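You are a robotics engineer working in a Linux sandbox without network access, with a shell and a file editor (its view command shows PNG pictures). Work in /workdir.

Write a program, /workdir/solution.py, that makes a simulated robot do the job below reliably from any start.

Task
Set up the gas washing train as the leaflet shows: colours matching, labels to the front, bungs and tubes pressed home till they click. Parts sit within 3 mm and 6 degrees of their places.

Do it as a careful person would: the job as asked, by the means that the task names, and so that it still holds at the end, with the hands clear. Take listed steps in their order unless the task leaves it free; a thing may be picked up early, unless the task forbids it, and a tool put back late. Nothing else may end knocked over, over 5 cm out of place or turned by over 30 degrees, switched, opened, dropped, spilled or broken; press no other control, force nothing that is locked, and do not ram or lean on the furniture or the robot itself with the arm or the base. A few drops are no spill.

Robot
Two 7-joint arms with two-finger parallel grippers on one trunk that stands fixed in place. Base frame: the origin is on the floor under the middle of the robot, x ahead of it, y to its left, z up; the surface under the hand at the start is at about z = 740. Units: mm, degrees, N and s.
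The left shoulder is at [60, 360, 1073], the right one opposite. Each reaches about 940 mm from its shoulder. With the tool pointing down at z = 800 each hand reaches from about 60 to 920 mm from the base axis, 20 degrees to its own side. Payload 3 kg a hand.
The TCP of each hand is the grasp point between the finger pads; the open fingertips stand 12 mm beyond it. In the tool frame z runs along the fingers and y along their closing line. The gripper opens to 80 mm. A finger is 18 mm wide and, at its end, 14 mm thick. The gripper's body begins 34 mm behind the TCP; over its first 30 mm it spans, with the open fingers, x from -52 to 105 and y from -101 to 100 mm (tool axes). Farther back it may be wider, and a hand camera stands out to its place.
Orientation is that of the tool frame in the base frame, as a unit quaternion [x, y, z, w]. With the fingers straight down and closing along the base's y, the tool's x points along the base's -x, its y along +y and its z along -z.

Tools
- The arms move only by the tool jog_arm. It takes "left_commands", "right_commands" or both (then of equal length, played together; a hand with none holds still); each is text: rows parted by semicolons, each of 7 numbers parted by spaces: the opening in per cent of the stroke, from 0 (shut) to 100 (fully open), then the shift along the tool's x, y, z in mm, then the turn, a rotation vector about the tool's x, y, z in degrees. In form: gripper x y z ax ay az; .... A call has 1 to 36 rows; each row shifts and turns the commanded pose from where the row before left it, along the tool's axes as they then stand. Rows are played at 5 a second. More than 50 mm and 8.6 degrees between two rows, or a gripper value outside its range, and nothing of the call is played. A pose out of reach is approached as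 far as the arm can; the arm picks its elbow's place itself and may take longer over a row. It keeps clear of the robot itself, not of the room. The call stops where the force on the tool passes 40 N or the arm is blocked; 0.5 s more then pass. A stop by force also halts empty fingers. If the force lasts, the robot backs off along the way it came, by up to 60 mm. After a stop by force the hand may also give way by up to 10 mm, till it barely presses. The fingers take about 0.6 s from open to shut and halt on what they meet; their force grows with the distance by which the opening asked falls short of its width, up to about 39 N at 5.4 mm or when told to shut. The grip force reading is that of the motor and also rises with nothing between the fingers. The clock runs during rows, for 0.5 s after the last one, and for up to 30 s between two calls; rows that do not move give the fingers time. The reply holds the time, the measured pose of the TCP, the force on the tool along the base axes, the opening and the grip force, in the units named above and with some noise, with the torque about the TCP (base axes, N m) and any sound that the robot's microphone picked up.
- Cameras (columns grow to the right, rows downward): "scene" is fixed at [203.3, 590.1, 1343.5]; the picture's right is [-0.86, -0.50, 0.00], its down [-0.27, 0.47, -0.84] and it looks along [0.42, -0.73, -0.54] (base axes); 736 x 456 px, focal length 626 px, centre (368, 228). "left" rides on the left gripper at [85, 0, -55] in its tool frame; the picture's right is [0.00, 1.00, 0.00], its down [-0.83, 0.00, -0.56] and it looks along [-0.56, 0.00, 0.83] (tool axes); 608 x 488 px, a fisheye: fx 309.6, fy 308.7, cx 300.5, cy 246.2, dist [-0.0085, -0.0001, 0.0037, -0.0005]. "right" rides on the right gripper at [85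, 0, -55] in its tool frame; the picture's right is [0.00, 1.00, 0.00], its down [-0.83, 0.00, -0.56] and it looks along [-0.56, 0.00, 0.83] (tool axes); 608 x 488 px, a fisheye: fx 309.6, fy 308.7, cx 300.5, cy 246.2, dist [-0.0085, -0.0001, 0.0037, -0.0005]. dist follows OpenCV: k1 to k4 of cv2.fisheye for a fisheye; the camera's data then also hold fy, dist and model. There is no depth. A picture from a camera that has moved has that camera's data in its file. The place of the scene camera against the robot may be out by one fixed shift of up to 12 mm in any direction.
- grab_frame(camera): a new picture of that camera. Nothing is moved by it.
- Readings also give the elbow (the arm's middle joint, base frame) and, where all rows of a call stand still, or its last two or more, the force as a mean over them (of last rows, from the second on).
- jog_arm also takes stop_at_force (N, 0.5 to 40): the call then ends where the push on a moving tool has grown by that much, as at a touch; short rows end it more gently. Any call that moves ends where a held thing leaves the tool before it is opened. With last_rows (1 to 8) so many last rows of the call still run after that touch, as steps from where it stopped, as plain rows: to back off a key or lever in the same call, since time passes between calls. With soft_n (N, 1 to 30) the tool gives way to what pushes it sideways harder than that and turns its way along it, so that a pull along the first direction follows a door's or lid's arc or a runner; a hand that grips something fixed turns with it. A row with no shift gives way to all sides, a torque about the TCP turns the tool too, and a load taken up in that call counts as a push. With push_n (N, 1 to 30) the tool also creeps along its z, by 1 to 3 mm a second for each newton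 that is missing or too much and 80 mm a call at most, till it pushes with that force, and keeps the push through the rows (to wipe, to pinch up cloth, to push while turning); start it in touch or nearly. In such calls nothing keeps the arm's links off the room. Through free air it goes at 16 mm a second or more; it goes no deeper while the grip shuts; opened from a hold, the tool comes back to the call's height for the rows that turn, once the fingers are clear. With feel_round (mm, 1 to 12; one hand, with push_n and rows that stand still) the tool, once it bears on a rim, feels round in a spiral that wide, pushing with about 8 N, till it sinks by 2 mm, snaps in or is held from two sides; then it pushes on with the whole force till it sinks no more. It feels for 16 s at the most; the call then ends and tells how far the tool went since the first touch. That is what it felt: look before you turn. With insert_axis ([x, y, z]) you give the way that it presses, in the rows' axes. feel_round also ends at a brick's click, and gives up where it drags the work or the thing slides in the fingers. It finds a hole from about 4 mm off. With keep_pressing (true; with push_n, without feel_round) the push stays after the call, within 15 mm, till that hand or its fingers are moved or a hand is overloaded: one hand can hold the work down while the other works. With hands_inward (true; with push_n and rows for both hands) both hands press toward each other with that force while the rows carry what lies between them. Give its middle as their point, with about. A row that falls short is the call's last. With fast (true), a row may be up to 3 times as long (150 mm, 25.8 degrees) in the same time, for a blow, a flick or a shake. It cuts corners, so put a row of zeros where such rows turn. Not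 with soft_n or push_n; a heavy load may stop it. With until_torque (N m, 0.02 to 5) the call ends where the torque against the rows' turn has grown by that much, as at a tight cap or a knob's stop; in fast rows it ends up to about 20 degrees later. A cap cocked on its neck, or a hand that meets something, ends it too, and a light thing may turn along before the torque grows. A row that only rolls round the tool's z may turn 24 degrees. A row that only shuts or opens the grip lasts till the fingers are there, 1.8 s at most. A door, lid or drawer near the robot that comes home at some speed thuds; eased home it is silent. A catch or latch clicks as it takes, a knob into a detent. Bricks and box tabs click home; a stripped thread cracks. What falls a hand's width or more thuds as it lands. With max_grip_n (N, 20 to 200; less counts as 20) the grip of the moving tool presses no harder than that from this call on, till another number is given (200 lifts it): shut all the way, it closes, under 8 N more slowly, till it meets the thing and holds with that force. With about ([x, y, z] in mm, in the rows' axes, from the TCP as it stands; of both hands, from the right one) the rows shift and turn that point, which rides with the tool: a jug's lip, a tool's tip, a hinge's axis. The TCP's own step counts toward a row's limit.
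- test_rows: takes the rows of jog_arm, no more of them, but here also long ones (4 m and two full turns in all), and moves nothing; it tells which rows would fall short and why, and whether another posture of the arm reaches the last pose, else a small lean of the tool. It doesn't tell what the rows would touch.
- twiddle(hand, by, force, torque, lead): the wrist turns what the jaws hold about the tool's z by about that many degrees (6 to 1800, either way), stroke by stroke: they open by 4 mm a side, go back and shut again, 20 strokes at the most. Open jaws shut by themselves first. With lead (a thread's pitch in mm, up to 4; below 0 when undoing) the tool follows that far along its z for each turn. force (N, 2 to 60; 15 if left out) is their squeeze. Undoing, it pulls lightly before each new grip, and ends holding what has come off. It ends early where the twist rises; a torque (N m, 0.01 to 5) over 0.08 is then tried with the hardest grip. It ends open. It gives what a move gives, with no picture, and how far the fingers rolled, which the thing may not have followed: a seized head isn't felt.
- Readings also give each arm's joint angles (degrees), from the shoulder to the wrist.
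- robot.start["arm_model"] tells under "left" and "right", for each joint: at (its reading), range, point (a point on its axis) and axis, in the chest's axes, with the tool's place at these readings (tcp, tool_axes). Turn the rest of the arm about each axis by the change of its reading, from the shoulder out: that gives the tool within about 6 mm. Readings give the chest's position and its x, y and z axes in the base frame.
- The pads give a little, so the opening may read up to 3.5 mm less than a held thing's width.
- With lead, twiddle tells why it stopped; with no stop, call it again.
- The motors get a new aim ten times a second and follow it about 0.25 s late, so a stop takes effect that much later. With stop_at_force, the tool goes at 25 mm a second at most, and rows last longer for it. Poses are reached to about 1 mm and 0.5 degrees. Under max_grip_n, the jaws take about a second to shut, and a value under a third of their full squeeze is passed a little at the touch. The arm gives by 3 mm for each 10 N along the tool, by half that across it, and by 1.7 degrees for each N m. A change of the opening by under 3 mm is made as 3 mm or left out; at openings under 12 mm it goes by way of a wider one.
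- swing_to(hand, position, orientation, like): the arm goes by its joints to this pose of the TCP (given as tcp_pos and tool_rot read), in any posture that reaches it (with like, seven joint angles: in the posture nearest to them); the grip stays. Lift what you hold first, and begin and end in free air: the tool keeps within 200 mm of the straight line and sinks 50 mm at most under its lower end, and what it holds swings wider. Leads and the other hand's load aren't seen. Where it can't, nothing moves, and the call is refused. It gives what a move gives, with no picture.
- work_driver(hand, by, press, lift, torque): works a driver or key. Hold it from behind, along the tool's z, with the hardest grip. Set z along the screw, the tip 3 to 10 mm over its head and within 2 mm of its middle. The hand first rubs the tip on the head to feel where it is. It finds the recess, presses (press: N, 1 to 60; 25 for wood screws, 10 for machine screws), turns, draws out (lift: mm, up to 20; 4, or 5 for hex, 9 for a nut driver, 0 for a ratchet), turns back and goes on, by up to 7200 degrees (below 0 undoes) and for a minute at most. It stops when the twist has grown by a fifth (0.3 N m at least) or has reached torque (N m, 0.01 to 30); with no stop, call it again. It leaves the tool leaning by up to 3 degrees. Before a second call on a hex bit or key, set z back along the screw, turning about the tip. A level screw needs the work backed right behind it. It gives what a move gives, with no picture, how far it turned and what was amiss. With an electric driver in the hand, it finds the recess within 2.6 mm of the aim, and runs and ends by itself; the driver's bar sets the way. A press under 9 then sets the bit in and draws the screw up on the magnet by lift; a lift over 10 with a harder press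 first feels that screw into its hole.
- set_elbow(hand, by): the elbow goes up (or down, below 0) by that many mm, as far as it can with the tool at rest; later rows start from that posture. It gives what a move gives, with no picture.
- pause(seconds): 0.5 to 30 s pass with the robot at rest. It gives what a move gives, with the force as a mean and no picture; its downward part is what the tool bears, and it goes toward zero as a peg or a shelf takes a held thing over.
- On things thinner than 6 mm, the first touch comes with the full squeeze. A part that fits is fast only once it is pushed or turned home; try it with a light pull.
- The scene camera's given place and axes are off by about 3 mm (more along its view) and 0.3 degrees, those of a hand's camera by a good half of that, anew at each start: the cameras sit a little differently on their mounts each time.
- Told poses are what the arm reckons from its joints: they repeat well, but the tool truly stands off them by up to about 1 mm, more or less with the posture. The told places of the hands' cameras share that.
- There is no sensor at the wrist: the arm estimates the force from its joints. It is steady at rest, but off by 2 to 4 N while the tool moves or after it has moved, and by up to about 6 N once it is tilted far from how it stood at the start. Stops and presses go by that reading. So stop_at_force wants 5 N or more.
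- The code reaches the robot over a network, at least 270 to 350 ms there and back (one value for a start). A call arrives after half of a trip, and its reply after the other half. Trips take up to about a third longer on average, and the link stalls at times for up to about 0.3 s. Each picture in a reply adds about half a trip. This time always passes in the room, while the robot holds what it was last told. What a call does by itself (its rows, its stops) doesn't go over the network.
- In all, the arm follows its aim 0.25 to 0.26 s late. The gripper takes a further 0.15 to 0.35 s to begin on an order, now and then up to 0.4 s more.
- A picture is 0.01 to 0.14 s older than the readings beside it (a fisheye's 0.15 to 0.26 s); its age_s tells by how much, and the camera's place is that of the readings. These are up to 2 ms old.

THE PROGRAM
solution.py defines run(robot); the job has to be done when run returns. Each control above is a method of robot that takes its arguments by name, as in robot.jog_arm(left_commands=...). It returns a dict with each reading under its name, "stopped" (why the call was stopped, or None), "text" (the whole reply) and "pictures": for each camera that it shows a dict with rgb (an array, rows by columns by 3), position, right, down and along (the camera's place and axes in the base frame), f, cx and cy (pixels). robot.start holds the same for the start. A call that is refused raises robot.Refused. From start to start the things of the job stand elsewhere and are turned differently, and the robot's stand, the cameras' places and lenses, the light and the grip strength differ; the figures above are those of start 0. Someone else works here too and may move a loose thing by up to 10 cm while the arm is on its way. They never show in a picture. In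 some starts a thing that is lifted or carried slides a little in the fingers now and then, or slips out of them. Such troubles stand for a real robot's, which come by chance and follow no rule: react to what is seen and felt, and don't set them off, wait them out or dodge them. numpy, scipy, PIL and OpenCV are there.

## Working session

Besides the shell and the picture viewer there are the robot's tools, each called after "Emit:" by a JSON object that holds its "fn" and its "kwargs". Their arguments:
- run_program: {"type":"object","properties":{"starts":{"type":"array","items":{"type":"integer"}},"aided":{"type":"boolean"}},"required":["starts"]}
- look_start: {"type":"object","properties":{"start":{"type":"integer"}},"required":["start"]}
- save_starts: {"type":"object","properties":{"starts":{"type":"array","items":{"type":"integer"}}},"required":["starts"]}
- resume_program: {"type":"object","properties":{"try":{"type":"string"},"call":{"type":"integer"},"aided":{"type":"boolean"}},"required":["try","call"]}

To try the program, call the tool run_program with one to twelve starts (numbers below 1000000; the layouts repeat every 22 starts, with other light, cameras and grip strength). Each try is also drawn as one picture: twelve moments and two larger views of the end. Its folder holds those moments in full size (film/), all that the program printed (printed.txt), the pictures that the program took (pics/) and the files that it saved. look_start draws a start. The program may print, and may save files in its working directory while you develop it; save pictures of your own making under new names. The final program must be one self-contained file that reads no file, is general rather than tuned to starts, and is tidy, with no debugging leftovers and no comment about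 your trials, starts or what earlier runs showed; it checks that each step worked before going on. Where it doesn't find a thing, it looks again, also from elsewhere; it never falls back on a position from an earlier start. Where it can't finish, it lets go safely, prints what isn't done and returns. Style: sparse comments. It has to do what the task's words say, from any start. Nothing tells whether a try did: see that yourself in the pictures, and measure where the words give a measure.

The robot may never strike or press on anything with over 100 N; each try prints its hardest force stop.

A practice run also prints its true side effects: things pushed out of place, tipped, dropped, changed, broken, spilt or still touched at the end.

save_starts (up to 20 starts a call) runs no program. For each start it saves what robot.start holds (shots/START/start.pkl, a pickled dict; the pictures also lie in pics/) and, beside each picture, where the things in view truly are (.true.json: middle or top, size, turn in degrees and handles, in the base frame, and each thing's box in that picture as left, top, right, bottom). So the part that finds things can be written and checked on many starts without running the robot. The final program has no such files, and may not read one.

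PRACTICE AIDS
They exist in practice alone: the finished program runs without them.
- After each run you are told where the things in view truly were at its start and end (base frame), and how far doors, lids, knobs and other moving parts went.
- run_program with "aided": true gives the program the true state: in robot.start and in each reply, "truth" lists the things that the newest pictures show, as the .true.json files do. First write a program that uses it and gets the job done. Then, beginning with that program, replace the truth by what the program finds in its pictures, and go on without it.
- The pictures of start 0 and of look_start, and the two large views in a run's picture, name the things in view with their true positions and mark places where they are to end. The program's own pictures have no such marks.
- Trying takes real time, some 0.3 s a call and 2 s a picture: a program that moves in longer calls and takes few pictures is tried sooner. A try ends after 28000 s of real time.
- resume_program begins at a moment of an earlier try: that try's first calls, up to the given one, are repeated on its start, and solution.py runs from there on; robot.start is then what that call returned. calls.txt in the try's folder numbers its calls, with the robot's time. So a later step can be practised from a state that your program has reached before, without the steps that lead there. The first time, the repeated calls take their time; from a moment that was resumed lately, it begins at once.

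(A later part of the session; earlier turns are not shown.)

```bash
cd /workdir && cat src/g_job.py
```

```text
# ---------------------------------------------------------------- the job

SURVEY = ((480, 330, 0), (480, 90, 0), (660, 70, 0), (660, 330, 0), (790, 290, -80), (780, 110, -130), (600, 330, -125))
TRIES = ((0, 0), (1.4, 0), (-1.4, 0), (0, 1.3), (0, -1.3), (0, 0), (2.7, 0), (-2.7, 0), (1.4, 1.4), (1.4, -1.4))


class Trouble(Exception):
    pass


class Job:
    def __init__(self, robot):
        readings = dict(robot.start)
        self.arms = [Arm(robot, name, readings) for name in HANDS]
        self.parts = parts_list()
        self.bench = self.planner = None
        self.held = self.way_back = None
        self.close_views = {}

    # ---- moving and looking

    def outline(self, arm):
        """The points of the hand and of what it holds."""
        load = part_points(self.held.part, inverse(self.held.grasp)) if self.held and self.held.arm is arm else []
        return hand_points(max(arm.width, arm.opening)) + load

    def sweep(self, arm, path):
        """Plays a path through free air; with a load in short stretches, to check on it."""
        solids = self.planner.solids(arm) if self.planner else [solid((600, -740, 1000), (900, 200, 900))]
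        stretch = 4 if self.held else len(path)
        for first in range(0, len(path), stretch):
            stopped = arm.sweep(path[first:first + stretch], lambda q: Planner.link_room(arm, q, solids))
            self.check_hold(stopped)
            if stopped:
                raise Trouble("the arm was stopped on its way")

    def travel(self, arm, target):
        path = self.planner.route(arm, arm.aim, target, self.outline(arm))
        if path is None:
            raise Trouble("no clear way")
        self.sweep(arm, path)
        if gap(arm.pose, target)[0] > 6:
            self.sweep(arm, between(arm.aim, target, 10))
        if gap(arm.pose, target)[0] > 6:
            raise Trouble("the arm fell short")

    def beginning_with(self, arm):
        return sorted(self.arms, key=lambda other: other is not arm)

    def park(self, arms):
        for arm in arms:
            if gap(arm.pose, parked(arm))[0] > 10:
                self.travel(arm, parked(arm))

    def look(self, arm, pose, shift=0 * Z):
        """Pictures from both sides of a tool pose, shifted if that can be; from higher up where there is no room."""
        across = unit(pose[:3, 1] * (1, 1, 0))
        across *= 1 if across @ (arm.aim - pose)[:3, 3] > 0 else -1
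        solids, views = self.planner.solids(arm), []
        for side in (1, -1):
            poses = np.array([shifted(pose, share * shift + side * reach * across + rise * Z) for share in (1, 0)
                              for reach, rise in ((38, 0), (38, 25), (20, 0), (38, 55), (20, 55), (30, 95), (0, 0))])
            free = (clearance(solids, poses, self.outline(arm)) > 5) & np.isfinite(self.planner.arm_cost(arm, poses, solids))
            self.travel(arm, poses[free.argmax()] if free.any() else pose)
            views.append(arm.view())
        return views

    def survey(self, inward):
        """Takes pictures of the whole bench from high above it with both hands."""
        views = []
        for arm in self.arms:
            pictures, arm.opening = [], 80.0
            poses = [frame((x - inward, arm.side * (y - inward), 990), tool_rotation(arm.side * yaw)) for x, y, yaw in SURVEY]
            for pose in poses + [parked(arm)]:
                with contextlib.suppress(Trouble):
                    self.sweep(arm, between(arm.aim, pose, 45))
                pictures += [arm.picture()] if len(pictures) < len(poses) else []
            if self.bench is None:
                arm.mount, arm.balance = calibrate_mount(pictures[:3], arm.width), white_balance(pictures[:2])
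            views += [arm.view(picture) for picture in pictures]
        return views

    def search(self):
        """Finds the bench's fittings and all loose parts anew; looks from elsewhere too while any is missing."""
        views = []
        for inward in (0, 45):
            views += self.survey(inward)
            self.bench = Bench(views, self.bench and self.bench.tray)
            loose = [part for part in self.parts if not part.done]
            for part in loose:
                part.pose, part.fallen = part.find(views, self.bench), False
            doubtful = [part for part in loose if part.pose is None or part.last_seen is not None]
            for k, part in enumerate(doubtful):
                part.find_anyhow(views, Planner(self.arms, self.bench, self.parts).solids(None, *doubtful[k:]))
            if all(part.pose is not None for part in self.parts):
                break
        for part in self.parts:
            if part.pose is not None and part.first_seen is None:
                part.first_seen = part.pose, views
        self.bench.note_clutter(views, self.parts)
        for view in views + [view for part in doubtful if part.first_seen for view in part.first_seen[1]]:
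            view.channels.clear()
        self.planner = Planner(self.arms, self.bench, self.parts)

    def begin(self):
        for arm in self.arms:
            arm.move(parked(arm), 45)
        self.search()

    # ---- taking hold

    def locate(self, part, views, shift):
        """Measures where the part is from close by. Returns whether it is turned about as was thought."""
        before = part.pose
        if part.fallen:
            pose, score = part.refit_fallen(views, self.planner.solids(None, part), before, len(views) > 2 and [np.eye(3)])
            there = score > part.sure
        else:
            pose, share = part.refit(views, self.bench)
            there = share > 0.25 and part.shown(views[-1], pose) > 0.18
        if not there or np.linalg.norm(apply(pose, part.anchor) - apply(before, part.anchor)) > shift:
            raise Trouble(f"the {part.name} isn't where it was")
        part.pose = pose
        return not part.fallen or gap(pose, before)[1] < 25

    def take(self, move):
        """Lifts the part. Returns False, having touched nothing, if a close look calls for another move."""
        arm, part, grasp = move.arm, move.part, move.grasp
        self.park(self.beginning_with(arm)[1:])
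        views, self.close_views = self.close_views.get(part), {}
        if views is None:
            arm.opening = 80.0
            inward = np.clip(-part.pose[:3, :3] @ grasp[:3, 3] * (1, 1, 0), -65, 65)
            views = self.look(arm, above(part.pose @ grasp), inward)
            if not self.locate(part, views, 30) or not self.planner.still_free(move):
                self.close_views = {part: views}
                return False
        arm.grip(move.width + move.slack)
        self.travel(arm, above(part.pose @ grasp))
        if arm.move(backed(part.pose @ grasp), 5, stop_at_force=12):
            raise Trouble(f"the hand met something over the {part.name}")
        views.append(arm.view())
        self.locate(part, views, 5)
        if arm.move(part.pose @ grasp, 4, stop_at_force=9):
            if gap(arm.pose, part.pose @ grasp)[0] > 3:
                raise Trouble(f"the hand met something at the {part.name}")
            arm.play([raised(arm.aim, 1)])
        miss = inverse(part.pose @ grasp) @ arm.pose
        grasp = nudged(grasp, np.r_[miss[:3, 3], rotvec(miss[:3, :3])] * (1, 0, 1, 0, 1, 0))  # the pads centre the part
        arm.grip(0)
        if not max(move.width - 8, 2) < arm.width < move.width + 5:
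            raise Trouble(f"the fingers missed the {part.name}")
        way_out = [frame(shift) @ arm.aim for shift in [0 * Z] + self.planner.way_out(part)]
        self.held = move._replace(grasp=grasp, width=arm.width)
        part.pose = part.last_seen = None
        self.way_back = [tool @ inverse(grasp) for tool in way_out[::-1]]
        stopped = arm.play(through(way_out, 5), stop_at_force=14)
        self.check_hold(stopped)
        if stopped:
            raise Trouble(f"the {part.name} doesn't come free")
        return True

    def check_hold(self, stopped=None):
        held = self.held
        if held and ("left the tool" in (stopped or "") or abs(held.arm.width - held.width) > held.part.give):
            held.arm.rest()
            if held.arm.width < 2:
                self.held = None
                raise Trouble(f"the {held.part.name} slipped out")
            self.held = held._replace(width=held.arm.width)
            raise Trouble(f"the {held.part.name} slid in the fingers")

    def check_grasp(self, views, more=lambda pose, view: [], adopt=True):
        """Measures how the part sits in the fingers. A measure that isn't adopted only helps with the part's turn."""
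        held, views = self.held, [view.moved(self.held.arm.mount) for view in views]
        grasp, share = held.part.fit_held(views, held.grasp, more)
        if isinstance(held.part, Tube) and share < (0.6 if held.part.fallen else 0.4):
            starts = [raised(held.grasp, slide) for slide in (4, 8, 13)]
            starts += [nudged(held.grasp, x) for x in np.r_[np.eye(6), -np.eye(6)] * (3, 1, 3, 6, 6, 6) if held.part.fallen]
            other = max((held.part.fit_held(views, start, more) for start in starts), key=lambda fit: fit[1])
            grasp, share = other if other[1] > max(share + 0.12, 0.42) else (grasp, share)
        if not isinstance(held.part, Tube) and (share < 0.5 or gap(grasp, held.grasp)[0] > (4 if adopt else 2.2)):
            raise Trouble(f"the {held.part.name} slid in the fingers")
        if not adopt:
            grasp = upright(0, 0, 0, rotvec((grasp @ inverse(held.grasp))[:3, :3])[2] / 2) @ held.grasp
        if share > 0.3:
            self.held = held._replace(grasp=grasp)

    def let_go(self, pose):
        arm, part = self.held.arm, self.held.part
        opening, self.held, part.pose = self.held.width + 11, None, pose
        arm.grip(opening)
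        arm.play(between(arm.aim, backed(arm.aim), 6) + between(backed(arm.aim), above(arm.aim), 20))

    # ---- putting down and fitting

    def lower(self, arm, home, bottom, catches, force=7):
        """Goes down to a height over the tool pose home, slowly where a touch is due. Returns the height reached."""
        top = height = arm.pose[2, 3] - home[2, 3]
        path = []
        while height > bottom:
            height -= 1.2 if any(-3 < height - catch < 6 for catch in catches) else 4
            path.append(raised(arm.aim, height - top))
        self.check_hold(arm.play(path, stop_at_force=force))
        return arm.pose[2, 3] - home[2, 3]

    def put_down(self):
        arm, part, goal = self.held.arm, self.held.part, self.held.goal
        self.travel(arm, raised(goal @ self.held.grasp, 25))
        self.lower(arm, goal @ self.held.grasp, -8, (0,))
        self.let_go(None if part.fallen else goal)
        part.shifts += 1
        part.fallen = isinstance(part, (Link, DryingTube))
        if part.fallen:
            part.doubt(goal[:3, 3])

    def slide(self):
        arm = self.held.arm
        arm.play(between(arm.aim, self.held.goal @ self.held.grasp, 10), stop_at_force=15)
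        self.let_go(None)

    def swivel(self):
        """Stands a link that is held by its leg on its tip, and turns the hand more upright about it."""
        arm, part, grasp = self.held.arm, self.held.part, self.held.grasp
        grasps = [part.swivelled(grasp[None], share)[0] for share in np.linspace(0, 1, 10)]
        if gap(grasp, grasps[-1])[1] > 1:
            stand = self.planner.stand(self.held)
            self.travel(arm, raised(stand @ grasp, 25))
            self.lower(arm, stand @ grasp, -8, (0,))
            pressed = raised(arm.aim, -4) @ inverse(grasp)
            self.held, self.way_back = self.held._replace(grasp=grasps[-1]), [raised(stand, 25), stand]
            self.check_hold(arm.play([pressed @ g for g in grasps] + [raised(pressed @ grasps[-1], z) for z in (0, 6, 30)]))

    def seat(self, views):
        """Where the held part goes, as these views show it."""
        arm, part, goal = self.held.arm, self.held.part, self.held.goal
        others = [shape for p in self.parts if p.done and isinstance(p, Tube) for shape in p.solids_at(p.pose)]
        to_part = inverse(self.held.grasp @ arm.mount)
        home = part.home(self.bench.tray, [view.without(part.solids_at(view.pose @ to_part) + others) for view in views])
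        if part.round or part.fallen:
            return shifted(goal, apply(home, part.tip) - apply(goal, part.tip))
        return home

    def sight_tip(self, home):
        """Holds a tube's tip in front of the bung's bare top, and measures both in one picture."""
        arm, part, bung = self.held.arm, self.held.part, self.held.part.seats[-1][0]
        tool = raised(home @ self.held.grasp, part.catches[0] + 12)
        eye, tip = apply(tool, arm.mount[:3, 3]), apply(raised(home, part.catches[0] + 12), part.tip)
        behind = eye + (tip - eye) * (eye[2] - bung.pose[2, 3]) / (eye[2] - tip[2])
        spots = apply(bung.pose, [r * heading(a) for r in (11, 13) for a in range(0, 360, 15)])
        trails = spots[:, None] + np.arange(-3, 13, 1.5)[:, None] * unit((behind - eye) * (1, 1, 0))
        poses = np.array([shifted(tool, spot - behind) for spot in spots])
        solids = self.planner.solids(arm)
        room = clearance(solids, poses, self.outline(arm), 4) - np.minimum(self.planner.arm_cost(arm, poses, solids), 30)
        score = (bung.bare(apply(inverse(bung.pose), trails), 3.5) * np.linspace(2, 1, trails.shape[1])).sum(1)
        self.travel(arm, poses[np.argmax(score + 2 * room)])
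        view = arm.view()
        top = arm.mount @ inverse(view.pose) @ bung.pose
        for with_end in (False, True):
            self.check_grasp([view], functools.partial(part.tip_outlines, top=top, with_end=with_end))
        return self.seat([view])

    def line_up(self, beyond, aside):
        """Brings the held part just over its opening, or a little off it as the camera sees it. Returns its home."""
        arm, part, goal = self.held.arm, self.held.part, self.held.goal
        views = self.look(arm, raised(goal @ self.held.grasp, part.hover))
        self.check_grasp(views)
        home = self.seat(views)
        if isinstance(part, Tube):
            for _ in range(3):
                before, home = self.held.grasp, self.sight_tip(home)
                if np.linalg.norm(apply(inverse(before), part.tip) - apply(inverse(self.held.grasp), part.tip)) < 4:
                    break
        else:
            self.travel(arm, raised(home @ self.held.grasp, part.catches[0] + 11))
            self.check_grasp([arm.view()], adopt=False)
        sight = unit((apply(home, part.tip) - apply(home @ self.held.grasp, arm.mount[:3, 3])) * (1, 1, 0))
        tool = raised(shifted(home, beyond * sight + aside * np.cross(Z, sight)) @ self.held.grasp, part.catches[0] + 6)
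        arm.move(tool, 6)
        arm.settle(tool, apply(inverse(self.held.grasp), part.tip))
        return home

    def insert(self, home):
        """Lowers the part into its opening. Returns how high over its home it came to rest."""
        arm, part = self.held.arm, self.held.part
        tool, bottom = home @ self.held.grasp, self.held.goal[2, 3] - home[2, 3] - 1.5
        height = self.lower(arm, tool, bottom, part.catches + (0,))
        if height > 6 and isinstance(part, Bottle):
            arm.rest(5, push_n=10, feel_round=4, insert_axis=(-arm.aim[2, :3]).tolist())
        rubs = part.entered < height < part.catches[0] - 8 and not part.fallen
        if height > bottom + 4.5 and (isinstance(part, Bottle) or part.round or rubs):
            height = self.lower(arm, tool, bottom, part.catches + (0,), 12)
        return height

    @staticmethod
    def press(arm, unloaded, most, firm=0):
        """Presses down till it clicks and the force is firm. Returns the height reached."""
        start = arm.aim
        while arm.force[2] - unloaded[2] < (firm if "snap" in arm.heard else most) and gap(start, arm.aim)[0] < 55:
            if arm.move(raised(arm.aim, -1.4), 0.7):
                break
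        lowest = arm.pose[2, 3]
        arm.move(raised(arm.aim, max(arm.force[2] - unloaded[2], 0) / 2.6), 3)
        return lowest

    def push(self, arm, part, home):
        """Presses the part down with the shut fingertips. Returns how high over its home it stays."""
        self.park(self.beginning_with(arm)[1:])
        arm.grip(0)
        arm.heard, start = "", part.pose[2, 3] - home[2, 3] + 14
        for spot in part.crown[:1 if part.done else None]:
            tool = self.planner.touching(arm, part, home @ frame(spot))
            self.travel(arm, raised(tool, start))
            unloaded = arm.force
            height = self.lower(arm, tool, -5, part.catches + (1,))
            if -4 < height < 8 or not isinstance(part, Tube):
                height = self.press(arm, unloaded, 33, part.firm) - tool[2, 3]
            arm.move(raised(tool, start), 6)
            if "snap" in arm.heard or not -4 < height < 8:
                break
        arm.move(raised(arm.aim, HOVER), 20)
        return height

    def push_home(self, arm, part):
        """Finishes a part that stands in its opening, with either hand; forgets where it is if it isn't there."""
        home, height = part.home(self.bench.tray), np.inf
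        for arm in self.beginning_with(arm):
            try:
                height = self.push(arm, part, home)
                break
            except Trouble:
                self.clear_away(arm)
        if abs(height) < 4 and "snap" not in arm.heard and not part.done:
            print(f"The {part.name} is down but didn't click.")
        part.done |= abs(height) < 4
        part.pose = home if part.done else raised(home, height) if isinstance(part, Bung) and 0 < height < 20 else None

    def fit(self):
        arm, part = self.held.arm, self.held.part
        hanging = isinstance(part, Link) and part.fallen
        self.swivel()
        for offset in TRIES:
            home = self.line_up(*part.leeway * np.array(offset))
            arm.heard, unloaded = "", arm.force
            height = self.insert(home)
            if height < part.entered + 30 * hanging:
                break
            arm.move(raised(arm.aim, part.catches[0] + 15 - height), 4, stop_at_force=14)
        else:
            raise Trouble(f"the {part.name} doesn't go in")
        if hanging:
            return self.let_go(None)
        if not isinstance(part, (Bottle, Link)):
            self.press(arm, unloaded, 30)
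        part.done = isinstance(part, Bottle) or not isinstance(part, Link) and "snap" in arm.heard
        self.let_go(home if part.done else raised(home, height))
        return None if part.done else self.push_home(arm, part)

    # ---- the whole job

    def put_back(self):
        """Takes the held part back the way it came, with room for how far it may have slid; else sets it down below.

        A link that is well into its seat is left hanging there."""
        arm, part, way = self.held.arm, self.held.part, [pose @ self.held.grasp for pose in self.way_back]
        depth = 0
        if self.held.fitting:
            x, y, z = apply(arm.pose @ inverse(self.held.grasp), part.tip) - apply(part.home(self.bench.tray), part.tip)
            depth = (part.catches[0] - z) * (np.hypot(x, y) < 10)
        if isinstance(part, Link) and depth > 20:
            self.let_go(None)
        elif min(gap(arm.pose, pose)[0] for pose in through(way, 2)) > 4:
            self.held = self.held._replace(grasp=raised(self.held.grasp, 30))
            try:
                arm.move(raised(arm.aim, 35 + max(depth, 0)), 5, stop_at_force=14)
                self.travel(arm, raised(way[0], 30))
            except Trouble:
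                way = [frame((*arm.aim[:2, 3], way[-1][2, 3]), arm.aim[:3, :3])]
        if self.held:
            ahead = [pose for pose in way if pose[2, 3] < arm.aim[2, 3] + 1]
            arm.play(through([arm.aim] + ahead + [raised(way[-1], -3)], 2.5), stop_at_force=8)
            self.let_go(None)

    def clear_away(self, arm):
        """Puts down what the hand holds and takes it out of the way."""
        if self.held:
            self.put_back()
        for _ in range(3):
            with contextlib.suppress(Trouble):
                if gap(arm.pose, parked(arm))[0] > 10:
                    arm.grip(max(arm.width + 10, arm.opening))
                    arm.move(above(arm.aim), 8, stop_at_force=14)
                return self.park([arm])
        return None

    def carry_out(self, move):
        """Makes the move. Where it fails or leaves a part in doubt, clears the hands away and looks at everything."""
        part = move.part
        try:
            if move.fitting and isinstance(part, Link) and np.less(gap(part.pose, move.goal), (26, 3)).all():
                self.push_home(move.arm, part)
            elif self.take(move):
                (self.fit if move.fitting else self.slide if isinstance(part, Rack) else self.put_down)()
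            if part.pose is not None:
                return
        except Trouble as trouble:
            print(f"{trouble}: looking again.")
            part.failures.append(move)
        if self.held:
            self.put_back()
        part.doubt(move.arm.pose[:3, 3])
        for arm in self.beginning_with(move.arm):
            self.clear_away(arm)
        self.search()

    def next_move(self, part):
        """The next move for the part; if there is none, looks for it and all else once more, however it may lie."""
        move = part.pose is not None and self.planner.next_move(part)
        if not move:
            if part.pose is not None:
                part.doubt(part.pose[:3, 3])
            for arm in self.arms:
                self.clear_away(arm)
            self.search()
            move = part.pose is not None and (self.planner.next_move(part) or self.planner.make_way(part))
        return move

    def work(self):
        self.begin()
        rack = self.bench.rack
        for part in self.parts[1:]:
            for _ in range(4):
                move = part.pose is not None and not part.shifts and self.planner.early_move(part)
                if not move:
                    break
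                self.carry_out(move)
        for part in 2 * self.parts:
            if part.done or not all(seat.done for seat, _ in part.seats):
                continue
            for _ in range(10):
                move = not part.done and self.next_move(part)
                if not move:
                    break
                self.carry_out(move)
        if any(arm.popped for arm in self.arms):
            for part in self.parts:
                if part.done and isinstance(part, Tube):
                    self.push_home(self.arms[int(part.pose[1, 3] < 0)], part)
        for _ in range(3):
            move = gap(self.bench.rack, rack)[0] > 20 and self.planner.slide(rack)
            if move:
                self.carry_out(move)

    def end(self):
        for part in self.parts:
            if not part.done:
                print(f"The {part.name} isn't in place.")
        for arm in self.beginning_with(self.held and self.held.arm) if self.planner else ():
            self.clear_away(arm)


def run(robot):
    job = Job(robot)
    try:
        job.work()
    except Exception as error:  # whatever went wrong, nothing is to stay in the hands
        print(f"Can't go on: {error!r}")
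    job.end()
```

```bash
cd /workdir && cat src/f_plan.py; cat /tmp/t62.txt /tmp/t9.txt
```

```text
# ---------------------------------------------------------------- planning

BACK_OFF, HOVER = 25.0, 50.0
Move = collections.namedtuple("Move", "cost part arm grasp width slack goal fitting")


def cloud(xs, ys, zs, margin):
    """Points of the hand, each with the room that it wants round it."""
    return np.array([(*point, margin) for point in itertools.product(xs, ys, zs)], float)


@functools.cache
def hand_points(opening):
    """The hand in its tool frame, as groups of points; the first two groups are the fingers."""
    fingers = [np.vstack([cloud((-9, -3, 3, 9), opening / 2 + np.array(ys), (z,), 1.5)
                          for z, ys in ((12, (2, 8, 14)), (6, (0, 14)), (0, (0, 14)), (-6, (0, 15)), (-13, (8, 19)),
                                        (-20, (12, 24)), (-27, (12, 27)), (-33, (6, 27)))]) * (1, side, 1, 1)
               for side in (1, -1)]
    body = [np.vstack([cloud((-24, -12, 0, 12, 24), ys, (-34,), 6), cloud((-31, 31), ys, (-45, -62, -82, -105), 6)])
            for ys in np.linspace(-96, 96, 18).reshape(3, 6)]
    ends = [cloud((-22, -8, 8, 22), (y,), (-37, -50, -70, -90, -105), 6) for y in (-101, 101)]
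    camera = [cloud((74, 85, 97, 108), (-13, 0, 13), (-48, -66, -84), 6), cloud((45, 60), (-8, 8), (-75, -95), 6),
              cloud((-52, -42), (-16, 0, 16), (-44, -62, -80), 6)]
    wrist = [np.array([(*(48 * heading(a) - z * Z), 10) for a in range(0, 360, 30) for z in (120, 150, 185, 220)]),
             cloud((-30, 0, 30), (70, 90), (-112, -150), 8)]
    return fingers + body + ends + camera + wrist


def part_points(part, pose):
    groups = []
    for frame_, half, corner in part.solids_at(pose):
        rim = [(0, 0, 0)] if half[0] < 10 else [np.clip(40 * heading(a), -half, half) if corner < half[0]
                                                else half[0] * heading(a) for a in range(0, 360, 45)]
        points = [np.add(p, z * Z) for p in rim for z in np.linspace(-half[2], half[2], 2 + int(half[2] / 5))]
        groups.append(np.c_[apply(frame_, points), np.full(len(points), 1.5 + half[0] * (half[0] < 10))])
    return groups


def clearance(solids, poses, groups, most=30.0):
    """For each tool pose, how much room the points have to spare from the solids; below 0 if they hit the bench."""
    poses = np.asarray(poses)
    spare = np.full(len(poses), most)
    for group in groups if len(poses) else ():
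        points = carried(poses, group[:, :3])
        over_bench = (points[..., 2] - TABLE - group[:, 3]).min(1) + 1.5
        spare = np.where(over_bench < 0, np.minimum(spare, over_bench), spare)
        middles = points.mean(1)
        radius = np.linalg.norm(points[0] - middles[0], axis=1).max() + group[0, 3]
        for shape in solids:
            near = np.flatnonzero((distance(shape, middles) - radius < spare) & (spare > -8))
            if len(near):
                spare[near] = np.minimum(spare[near], (distance(shape, points[near]) - group[:, 3]).min(1))
    return spare


def aloft(poses, grasps):
    """For each pose of a part and each grasp, whether the hand points down and is clear of the bench."""
    corners = np.vstack([cloud((108, -52), (0,), (-46,), 4.5), cloud((-22, 22), (-101, 101), (-36,), 4.5),
                         cloud((-9, 9), (-20, 20), (12,), -0.2)])
    ups, which = np.unique(poses[:, 2].round(3), axis=0, return_inverse=True)
    lowest = np.min([ups @ (grasps @ np.r_[corner, 1]).T - margin for *corner, margin in corners], 0)
    return ((lowest > TABLE) & (ups[:, :3] @ grasps[:, :3, 2].T < -0.48))[which.ravel()]


def backed(poses, length=BACK_OFF):
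    return np.asarray(poses) @ frame((0, 0, -length))


def above(poses):
    """Where the open hand waits before it takes hold, and where it goes after letting go."""
    return raised(backed(poses), HOVER)


def upward(height, axis=Z):
    return [share * height * axis for share in (1 / 3, 2 / 3, 1)]


def parked(arm):
    return frame((440, arm.side * 350, 1100), tool_rotation(0))


class Planner:
    def __init__(self, arms, bench, parts):
        self.arms, self.bench, self.parts = arms, bench, parts
        self.fixed, self.rack = bench.solids(), Rack(bench.rack)

    @contextlib.contextmanager
    def supposing(self, poses):
        """Plans as if some parts had these other poses."""
        before = {part: part.pose for part in poses}
        for part, pose in poses.items():
            part.pose = pose
        yield
        for part, pose in before.items():
            part.pose = pose

    def solids(self, arm, *without):
        """All that the arm has to keep clear of."""
        shapes = list(self.fixed)
        for part in self.parts + [self.rack]:
            if part.pose is not None and part not in without:
                shapes += part.solids_at(part.pose)
        for other in self.arms:
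            if arm not in (other, None):
                shapes.append(solid(parked(other)[:3, 3] + 200 * Z, (110, 110, 215)))
        return shapes

    @staticmethod
    def link_room(arm, q, solids):
        """The room to spare round the elbow, the forearm and the wrist."""
        _, joints, axes = arm.kinematics.forward(q)
        spheres = [(joints[:, 3], 60 * axes[:, 3], 88), (joints[:, 3:5].mean(1), 65 * axes[:, 5], 72), (joints[:, 4], 70 * axes[:, 5], 60)]
        points = np.stack([middle + side * across for middle, across, _ in spheres for side in (-1, 0, 1)], 1)
        room = np.min([distance(shape, points) for shape in solids] + [points[..., 2] - TABLE], 0)
        return (room - np.repeat([radius for *_, radius in spheres], 3)).min(1)

    def arm_cost(self, arm, poses, solids):
        """How awkward the poses are for the arm; inf where it can't reach them or its links would hit something."""
        if not len(poses):
            return np.zeros(0)
        q, cost = arm.kinematics.solve(poses)
        spare = self.link_room(arm, q, solids)
        return np.where(spare > 0, cost + ramp(spare, 30, 0), np.inf)

    def station_cost(self, arm, part, tools, widths, shifts):
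        """The cost of taking or leaving the part at these tool poses and openings; inf where it can't be done.

        The shifts lead the part from there into free air."""
        solids, tools, daring = self.solids(arm, part), tools.reshape(-1, 4, 4), 4.5 * part.fallen
        spare, widths = np.full(len(tools), 30.0), np.resize(widths, len(tools))
        stages = [tools, backed(tools, BACK_OFF / 2), backed(tools), raised(backed(tools), HOVER / 2), above(tools)]
        stages += [frame(shift) @ tools for shift in shifts]
        for width, poses in itertools.product(set(widths), stages):
            rows = np.flatnonzero((widths == width) & (spare > 0))
            if len(rows):
                fingers, body = hand_points(width)[:2], hand_points(width)[2:]
                spare[rows] = np.min([spare[rows], clearance(solids, poses[rows], fingers, 10),
                                      clearance(solids, poses[rows], body, 10) + daring], 0)
        cost = np.where(spare > 0, 4 * ramp(spare, 10 + daring, 0) ** 2, np.inf)
        for poses, weight in ((tools, 2.0), (stages[4], 0.5), (stages[-1], 0.5)):
            rows = np.flatnonzero(np.isfinite(cost))
            cost[rows] += weight * self.arm_cost(arm, poses[rows], solids)
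        return cost

    def way_out(self, part):
        """Shifts that take the part into free air: straight up, or first out from under something."""
        if lean(part.pose) < 15:
            return upward(part.lift, part.pose[:3, 2])
        yaw, solids, ways = bearing(part.pose[:3, 2]), self.solids(None, part), []
        for length, way in [(0, 0), *itertools.product((30, 60, 90, 120), (180, 0, 90, -90))]:
            out = length * heading(yaw + way)
            shifts = [20 * Z + share * out for share in (np.linspace(0, 1, 4) if length else (0,))]
            shifts += [out + height * Z for height in (35, 55, 75, 95)]
            path = [shifted(part.pose, a + share * (b - a)) for a, b in zip(shifts, shifts[1:]) for share in (0, 1 / 3, 2 / 3)]
            spare = clearance(solids, path, part_points(part, np.eye(4)), 2)
            ways.append((spare.min() + spare.mean() - length / 500, shifts))
        return max(ways, key=lambda way: way[0])[1]

    def best_move(self, part, goals, fitting, goal_costs=0.0):
        """The best move that takes the part to one of the goals, or None."""
        grasps, widths, costs = part.grasp_table(fitting)
        rows = aloft(part.pose[None], grasps)[0]
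        rows[rows] = clearance(part.solids_at(part.pose), part.pose @ grasps[rows], hand_points(0)[2:]) > -5
        grasps, widths, own_costs = grasps[rows], widths[rows], costs[rows]
        finals = part.swivelled(grasps) if fitting else grasps
        fits = aloft(goals, finals).T
        least = np.array([np.where(row, goal_costs, np.inf).min() for row in fits])
        way_out, way_in, found = self.way_out(part), upward(part.hover if fitting else 25), []
        for arm in self.arms:
            costs = own_costs + sum(2 * (np.einsum("nij,ij->n", grasps[:, :3, :3], move.grasp[:3, :3]) > 2.9)
                                    for move in part.failures if move.arm is arm)
            narrow = self.station_cost(arm, part, part.pose @ grasps, widths + 8, way_out) + costs + 1
            rows = np.argsort(narrow + least)[:min(np.isfinite(narrow + least).sum(), 100)]
            wide = self.station_cost(arm, part, part.pose @ grasps[rows], widths[rows] + 16, way_out) + costs[rows]
            slacks = np.where(wide <= narrow[rows], 16, 8)
            bounds = np.minimum(wide, narrow[rows])[:, None] + np.where(fits[rows], goal_costs, np.inf)
            pairs, moves = np.argsort(bounds, axis=None)[:np.isfinite(bounds).sum()], []
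            for first, stride in ((0, 1), (400, 1), (800, 3), (2000, 7), (4800, 19), (12400, 53)):
                n, g = np.unravel_index(pairs[first::stride][:400], bounds.shape)
                k = rows[n]
                total = bounds[n, g] + self.station_cost(arm, part, goals[g] @ finals[k], widths[k] + 8, way_in)
                moves += [Move(total[i], part, arm, grasps[k[i]], widths[k[i]], slacks[n[i]], goals[g[i]], fitting)
                          for i in np.flatnonzero(np.isfinite(total))]
                if len(moves) > 40:
                    break
            found += moves
        found.sort(key=lambda move: move.cost)
        tries = found[:6] + found[6::max(len(found) // 10, 1)]
        return next((move for move in tries if self.has_way(move, way_out[-1], way_in[-1])), None)

    def has_way(self, move, lifted, hovering):
        """Whether the arm can get to the part, and with it to the goal."""
        arm, part, tool = move.arm, move.part, move.part.pose @ move.grasp
        hand = hand_points(move.width + move.slack)
        if self.route(arm, parked(arm), above(tool), hand) is None:
            return False
        with self.supposing({part: None}):
            grasp = part.swivelled(move.grasp[None])[0] if move.fitting else move.grasp
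            load = part_points(part, inverse(grasp))
            return self.route(arm, frame(lifted) @ tool, frame(hovering) @ move.goal @ grasp, hand + load) is not None

    def still_free(self, move):
        """Whether the move's grasp can be taken where its part is now known to be."""
        part, opening = move.part, move.width + move.slack - 2
        return np.isfinite(self.station_cost(move.arm, part, part.pose @ move.grasp, opening, self.way_out(part))[0])

    def touching(self, arm, part, spot):
        """The pose of the shut hand in which its fingertips bear on a spot of the part."""
        ways = list(itertools.product(range(0, 360, 30 if part.round else 180), (0, -15, 15, -30, 30)))
        tools = np.array([spot @ hold((0, 0, 0), yaw, pitch) @ frame((9 * np.sign(pitch), 0, -12)) for yaw, pitch in ways])
        costs = self.station_cost(arm, part, tools, 0, upward(20))
        return tools[np.argmin(costs + [abs(pitch) / 10 + gap(tool, arm.aim)[1] / 90 for tool, (_, pitch) in zip(tools, ways)])]

    def homes(self, part):
        """The poses in which the part may be let go in its seat, with room for the part itself."""
        homes = part.homes(part.home(self.bench.tray))
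        if len(homes) == 1 or part.round:
            return homes
        solids = self.solids(None, part, *(p for seat, _ in part.seats[-1:] for p in (seat, seat.seats[0][0])))
        return homes[clearance(solids, raised(homes, -30), part_points(part, np.eye(4))) > 2]

    def fitting(self, part):
        """The best move that takes the part home; a fallen bottle or bung has to be stood up first."""
        return None if part.fallen and not isinstance(part, Tube) else self.best_move(part, self.homes(part), True)

    @staticmethod
    def will_do(move):
        """Whether a move home is too easy to be worth putting the part down elsewhere first."""
        part = move and move.part
        return bool(move) and (move.cost < 7 + 4 * part.fallen or part.shifts or isinstance(part, Tube) and lean(part.pose) < 15)

    def at_its_turn(self, part):
        return self.supposing({p: p.home(self.bench.tray) for p in self.parts[:self.parts.index(part)] if not p.done})

    def open_places(self, part, resting):
        """Frames on the bench, well away from everything, over which the part can rest in this way."""
        solids = self.solids(None, part) + [s for p in self.parts for s in p.solids_at(self.bench.tray @ p.place)]
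        spots = floor_grid(np.arange(self.bench.front + 130, 800, 20), np.arange(-330, 380, 20), TABLE + 10).reshape(-1, 3)
        room = np.minimum(np.min([distance(shape, spots) for shape in solids], 0), 125)
        room -= 0.1 * np.linalg.norm((spots[:, :2] - (560, 0)) * (1, 0.5), axis=1)
        chosen = []
        for _ in range(12):
            chosen.append(spots[room.argmax()])
            room[np.linalg.norm(spots - chosen[-1], axis=1) < 70] = -99
        places = np.array([upright(x, y, TABLE, yaw) for x, y, _ in chosen for yaw in range(0, 360, 30)])
        return places[clearance(solids, raised(places @ resting, 8), part_points(part, np.eye(4))) > 18]

    def free_places(self, part):
        """Poses in which to let the part go on the open bench, and what it will cost to fit it from there."""
        places = self.open_places(part, part.resting())
        with self.supposing({part: raised(part.resting(), TABLE)}):
            grasps, widths, own_costs = part.grasp_table(True)
            best = np.argmin(own_costs + 99 * (clearance([], part.pose @ grasps, hand_points(widths[0] + 8)) < 0))
            homes = self.homes(part) @ part.swivelled(grasps)[best]
        tools, width, costs = places @ part.resting() @ grasps[best], widths[best], np.full(len(places), np.inf)
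        for arm in self.arms:
            with self.at_its_turn(part):
                fitting = self.station_cost(arm, part, homes, width + 8, upward(part.hover)).min()
                costs = np.minimum(costs, fitting + self.station_cost(arm, part, tools, width + 30, upward(30)))
        lettings, extras = map(np.array, zip(*part.lettings(), *[(part.as_it_is(), 12)] * part.fallen))
        usable = np.isfinite(costs)
        return (places[usable, None] @ lettings).reshape(-1, 4, 4), (costs[usable, None] + extras).ravel()

    def stand(self, held):
        """A pose of the held link on its tip, on the open bench, in which the hand can turn about it."""
        arm, part, on_tip = held.arm, held.part, frame(-np.array(held.part.tip))
        poses = self.open_places(part, on_tip) @ on_tip
        costs = sum(self.station_cost(arm, part, poses @ part.swivelled(held.grasp[None], share), 18, upward(30))
                    for share in (0, 1))
        return poses[np.argmin(costs + [sum(gap(pose @ held.grasp, arm.aim)) / 300 for pose in poses])]

    def aside(self, part, may_clear=True):
        """A move that puts the part, or else what hems it in, down in the open; None if there is none."""
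        places, costs = self.free_places(part)
        if not len(places):
            return None
        move = self.best_move(part, places, False, costs)
        if move or not may_clear:
            return move
        for other in self.neighbours(part, part.pose, 130):
            with self.supposing({other: None}):
                helps = self.best_move(part, places, False, costs)
            move = self.aside(other, False) if helps else None
            if move:
                return move
        return None

    def neighbours(self, part, pose, reach):
        """The loose parts within reach of the part at this pose, nearest first."""
        points = np.vstack(part_points(part, pose))[:, :3]
        gaps = {p: min(distance(shape, points).min() for shape in p.solids_at(p.pose))
                for p in self.parts if p is not part and not p.done and p.pose is not None}
        return sorted((p for p in gaps if gaps[p] < reach), key=gaps.get)

    def next_move(self, part):
        """The move that takes the part home, or one that makes way for that."""
        home = part.home(self.bench.tray)
        for other in self.neighbours(part, home, 10):
            return self.aside(other)
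        move = self.fitting(part)
        if self.will_do(move):
            return move
        with self.supposing({p: None for p in self.neighbours(part, home, 60)}):
            hindered = move is None and self.fitting(part)
        if hindered:
            return self.aside(self.neighbours(part, home, 60)[0])
        return self.aside(part) or move

    def in_rack(self):
        tubes = [p for p in self.parts if isinstance(p, Tube) and p.pose is not None and lean(p.pose) < 15]
        return [p for p in tubes if distance(self.rack.solids_at(self.rack.pose)[1], apply(p.pose, p.tip)) < 70 and not p.done]

    def slide(self, goal, *ignored):
        """The best move that slides the rack straight to the goal, or None."""
        rack, riders = self.rack, self.in_rack()
        grasps, widths, costs = rack.grasp_table(False)
        path = np.array([frame((goal - rack.pose)[:3, 3] * share) for share in np.linspace(0, 1, 25)])
        load = [group for p in riders for group in part_points(p, p.pose)]
        load += [np.c_[apply(rack.pose, lattice(range(-170, 171, 17), (-y, y), (z,))), np.zeros(42)] for y, z in ((31, 4), (12, 80))]
        solids, moves = self.solids(None, rack, *riders, *ignored), []
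        if clearance(solids, path, load)[1:].min() < min(3, clearance(solids, path[:1], load)[0] - 1):
            return None
        for arm in self.arms:
            total = costs + self.station_cost(arm, rack, rack.pose @ grasps, 40, upward(0))
            with self.supposing({p: None for p in riders}):
                for shift in path[3::3]:
                    total += self.station_cost(arm, rack, shift @ rack.pose @ grasps, 36, upward(0)) / 8
            moves.append(Move(total.min(), rack, arm, grasps[total.argmin()], widths[0], 16, goal, False))
        return min((move for move in moves if np.isfinite(move.cost)), key=lambda move: move.cost, default=None)

    def make_way(self, part):
        """The shortest slide of the rack after which the part can be picked up, or None."""
        shifts = itertools.product((0, 80, -80, 150, -150, 220, -220, 290, -290, 360), (0, 20, 40))
        for along, back in list(shifts)[1:]:
            shift = frame(self.rack.pose[:3, :3] @ (along, back, 0))
            move = self.slide(shift @ self.rack.pose, part)
            with self.supposing({p: shift @ p.pose for p in self.in_rack() + [self.rack]}):
                if move and self.aside(part, False):
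                    return move
        return None

    def early_move(self, part):
        """A move into the open for a part that the ones before it would hem in; else None."""
        with self.at_its_turn(part):
            move = self.fitting(part)
            if self.will_do(move):
                return None
            later = self.aside(part, False) or move
        now = self.aside(part)
        return now if now and (later is None or now.cost < later.cost - 1.5) else None

    def detours(self, start, target, loaded):
        """Costs, extra heights and corners of ways between two points; a load goes round things rather than over."""
        middle, across = (start + target)[:2] / 2, unit(np.cross(Z, target - start))[:2]
        drawn_in = (min(start[0], target[0], 620), middle[1])
        ways = [(extra + cost, extra, corners) for extra in (0, 12, 25, 45, 75, 110, 150, 200, 260)
                for cost, corners in ((0, (start[:2], target[:2])), (120, (drawn_in, drawn_in)))]
        for extra, bow in itertools.product((0, 12, 25), (-60, 60, -90, 90, -130, 130, -190, 190)) if loaded else ():
            cost, lane = extra + 15 + abs(bow) / 10, (target[0] + bow, target[1])
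            ways += [(cost, extra, (middle + bow * across,) * 2), (cost + 4, extra, (start[:2], lane)),
                     (cost + 8, extra, ((lane[0], start[1]), lane))]
        inside = min(start[0], target[0], self.bench.front + 110)
        return sorted((way for way in ways if min(x for x, _ in way[2]) >= inside), key=lambda way: way[0])

    def route(self, arm, start, target, groups):
        """A clear path that the arm can follow to the target, as low as may be; None if there is none."""
        solids, low = self.solids(arm), min(start[2, 3], target[2, 3])
        joints = arm.kinematics.solve([start])[0][0]
        most = min(14, clearance(solids, [start, target], groups).min() - 1)
        best, best_spare = None, min(0, most - 1)
        for _, extra, corners in self.detours(start[:3, 3], target[:3, 3], len(groups) > len(hand_points(0))):
            first, last = (raised(pose, max(low + extra - pose[2, 3], 0)) for pose in (start, target))
            ends = [frame((*corner, pose[2, 3] if np.allclose(corner, pose[:2, 3]) else low + extra), pose[:3, :3])
                    for corner, pose in zip(corners, (first, last))]
            for laps in (0, -1, 1):
                legs = [(start, first, 0), (first, ends[0], 0), (*ends, laps), (ends[1], last, 0), (last, target, 0)]
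                legs = [leg for leg in legs if leg[2] or sum(gap(*leg[:2])) > 0.01] or legs[-1:]
                path = [pose for a, b, n in legs for pose in between(a, b, 30, n)]
                for step in (12, 4)[:1 + (most < 9)]:
                    spare = clearance(solids, [pose for a, b, n in legs for pose in between(a, b, step, n)], groups, 14).min()
                    if spare < min(best_spare + 0.5, most):
                        break
                if spare > best_spare + 0.5 or spare >= most:
                    q = arm.kinematics.follow(joints, path)
                    if len(path) < 4 if q is None else self.link_room(arm, q[1:], solids).min() > -10:
                        best, best_spare = path, spare
                        if spare >= most:
                            return path
        return best
start rss 95 peak 95 cpu 0
search rss 200 peak 236 cpu 9
 0 front 300/290 clutter 5 minx 684 t10
```

```bash
cd /workdir && sleep 240; cat /tmp/t62.txt /tmp/t9.txt; awk 'length>120{print FILENAME":"FNR": "length}' src/*.py
```

```text
start rss 95 peak 95 cpu 0
search rss 200 peak 236 cpu 9
again rss 198 peak 310 cpu 24
[[ -0.    1.    0.  584.3]
 [ -0.4   0.   -0.9 -52.8]
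 [ -0.9  -0.    0.4 769.5]
 [  0.    0.    0.    1. ]]
 0 front 300/290 clutter 5 minx 684 t10
 1 front 300/289 clutter 5 minx 684 t8
 2 front 339/340 clutter 3 minx 736 t8
 3 front 300/290 clutter 5 minx 684 t8
 4 front 300/241 clutter 5 minx 634 t8
 5 front 339/340 clutter 3 minx 735 t8
 6 front 300/290 clutter 4 minx 684 t8
 7 front 300/240 clutter 5 minx 633 t8
 8 front 300/240 clutter 5 minx 633 t8
 9 | blue link tube [-0.6 -2.6 -1.6] front 336/340 clutter 3 minx 736 t8
10 front 300/240 clutter 4 minx 633 t8
11 front 300/241 clutter 4 minx 631 t8
12 front 300/240 clutter 4 minx 633 t8
13 front 300/240 clutter 5 minx 634 t8
14 front 300/240 clutter 5 minx 632 t8
15 front 300/240 clutter 6 minx 631 t8
16 front 300/290 clutter 4 minx 682 t8
17 front 300/291 clutter 4 minx 686 t8
18 | drying tube [-0.3  3.7  0.2] front 300/240 clutter 5 minx 632 t8
19 front 300/240 clutter 5 minx 632 t9
20 front 300/290 clutter 4 minx 681 t9
21 | yellow bottle [ 0.9 -1.  11. ] front 300/290 clutter 4 minx 684 t8
Bottle med [-0.26 -0.11  0.24] mad [0.67 0.92 1.39]
Bung med [-0.09 -0.08  0.03] mad [0.79 0.62 1.03]
Link med [ 0.08 -0.15  0.32] mad [1.01 0.77 0.65]
DryingTube med [-0.05  0.14 -0.05] mad [0.78 1.13 0.41]
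src/d_find.py:94: 128
src/d_find.py:133: 122
src/e_parts.py:88: 126
src/e_parts.py:187: 122
src/e_parts.py:219: 121
src/e_parts.py:280: 122
src/e_parts.py:294: 128
src/e_parts.py:401: 131
src/e_parts.py:405: 121
src/e_parts.py:429: 135
src/e_parts.py:468: 121
src/e_parts.py:525: 133
src/e_parts.py:530: 129
src/e_parts.py:555: 121
src/e_parts.py:574: 148
src/e_parts.py:575: 121
src/e_parts.py:581: 135
src/f_plan.py:114: 139
src/f_plan.py:156: 127
src/f_plan.py:212: 123
src/f_plan.py:214: 128
src/f_plan.py:232: 129
src/f_plan.py:240: 123
src/f_plan.py:313: 127
src/f_plan.py:321: 133
src/f_plan.py:382: 126
src/g_job.py:65: 125
src/g_job.py:75: 126
src/g_job.py:118: 123
src/g_job.py:181: 124
src/g_job.py:234: 124
src/g_job.py:241: 121
src/g_job.py:256: 121
```

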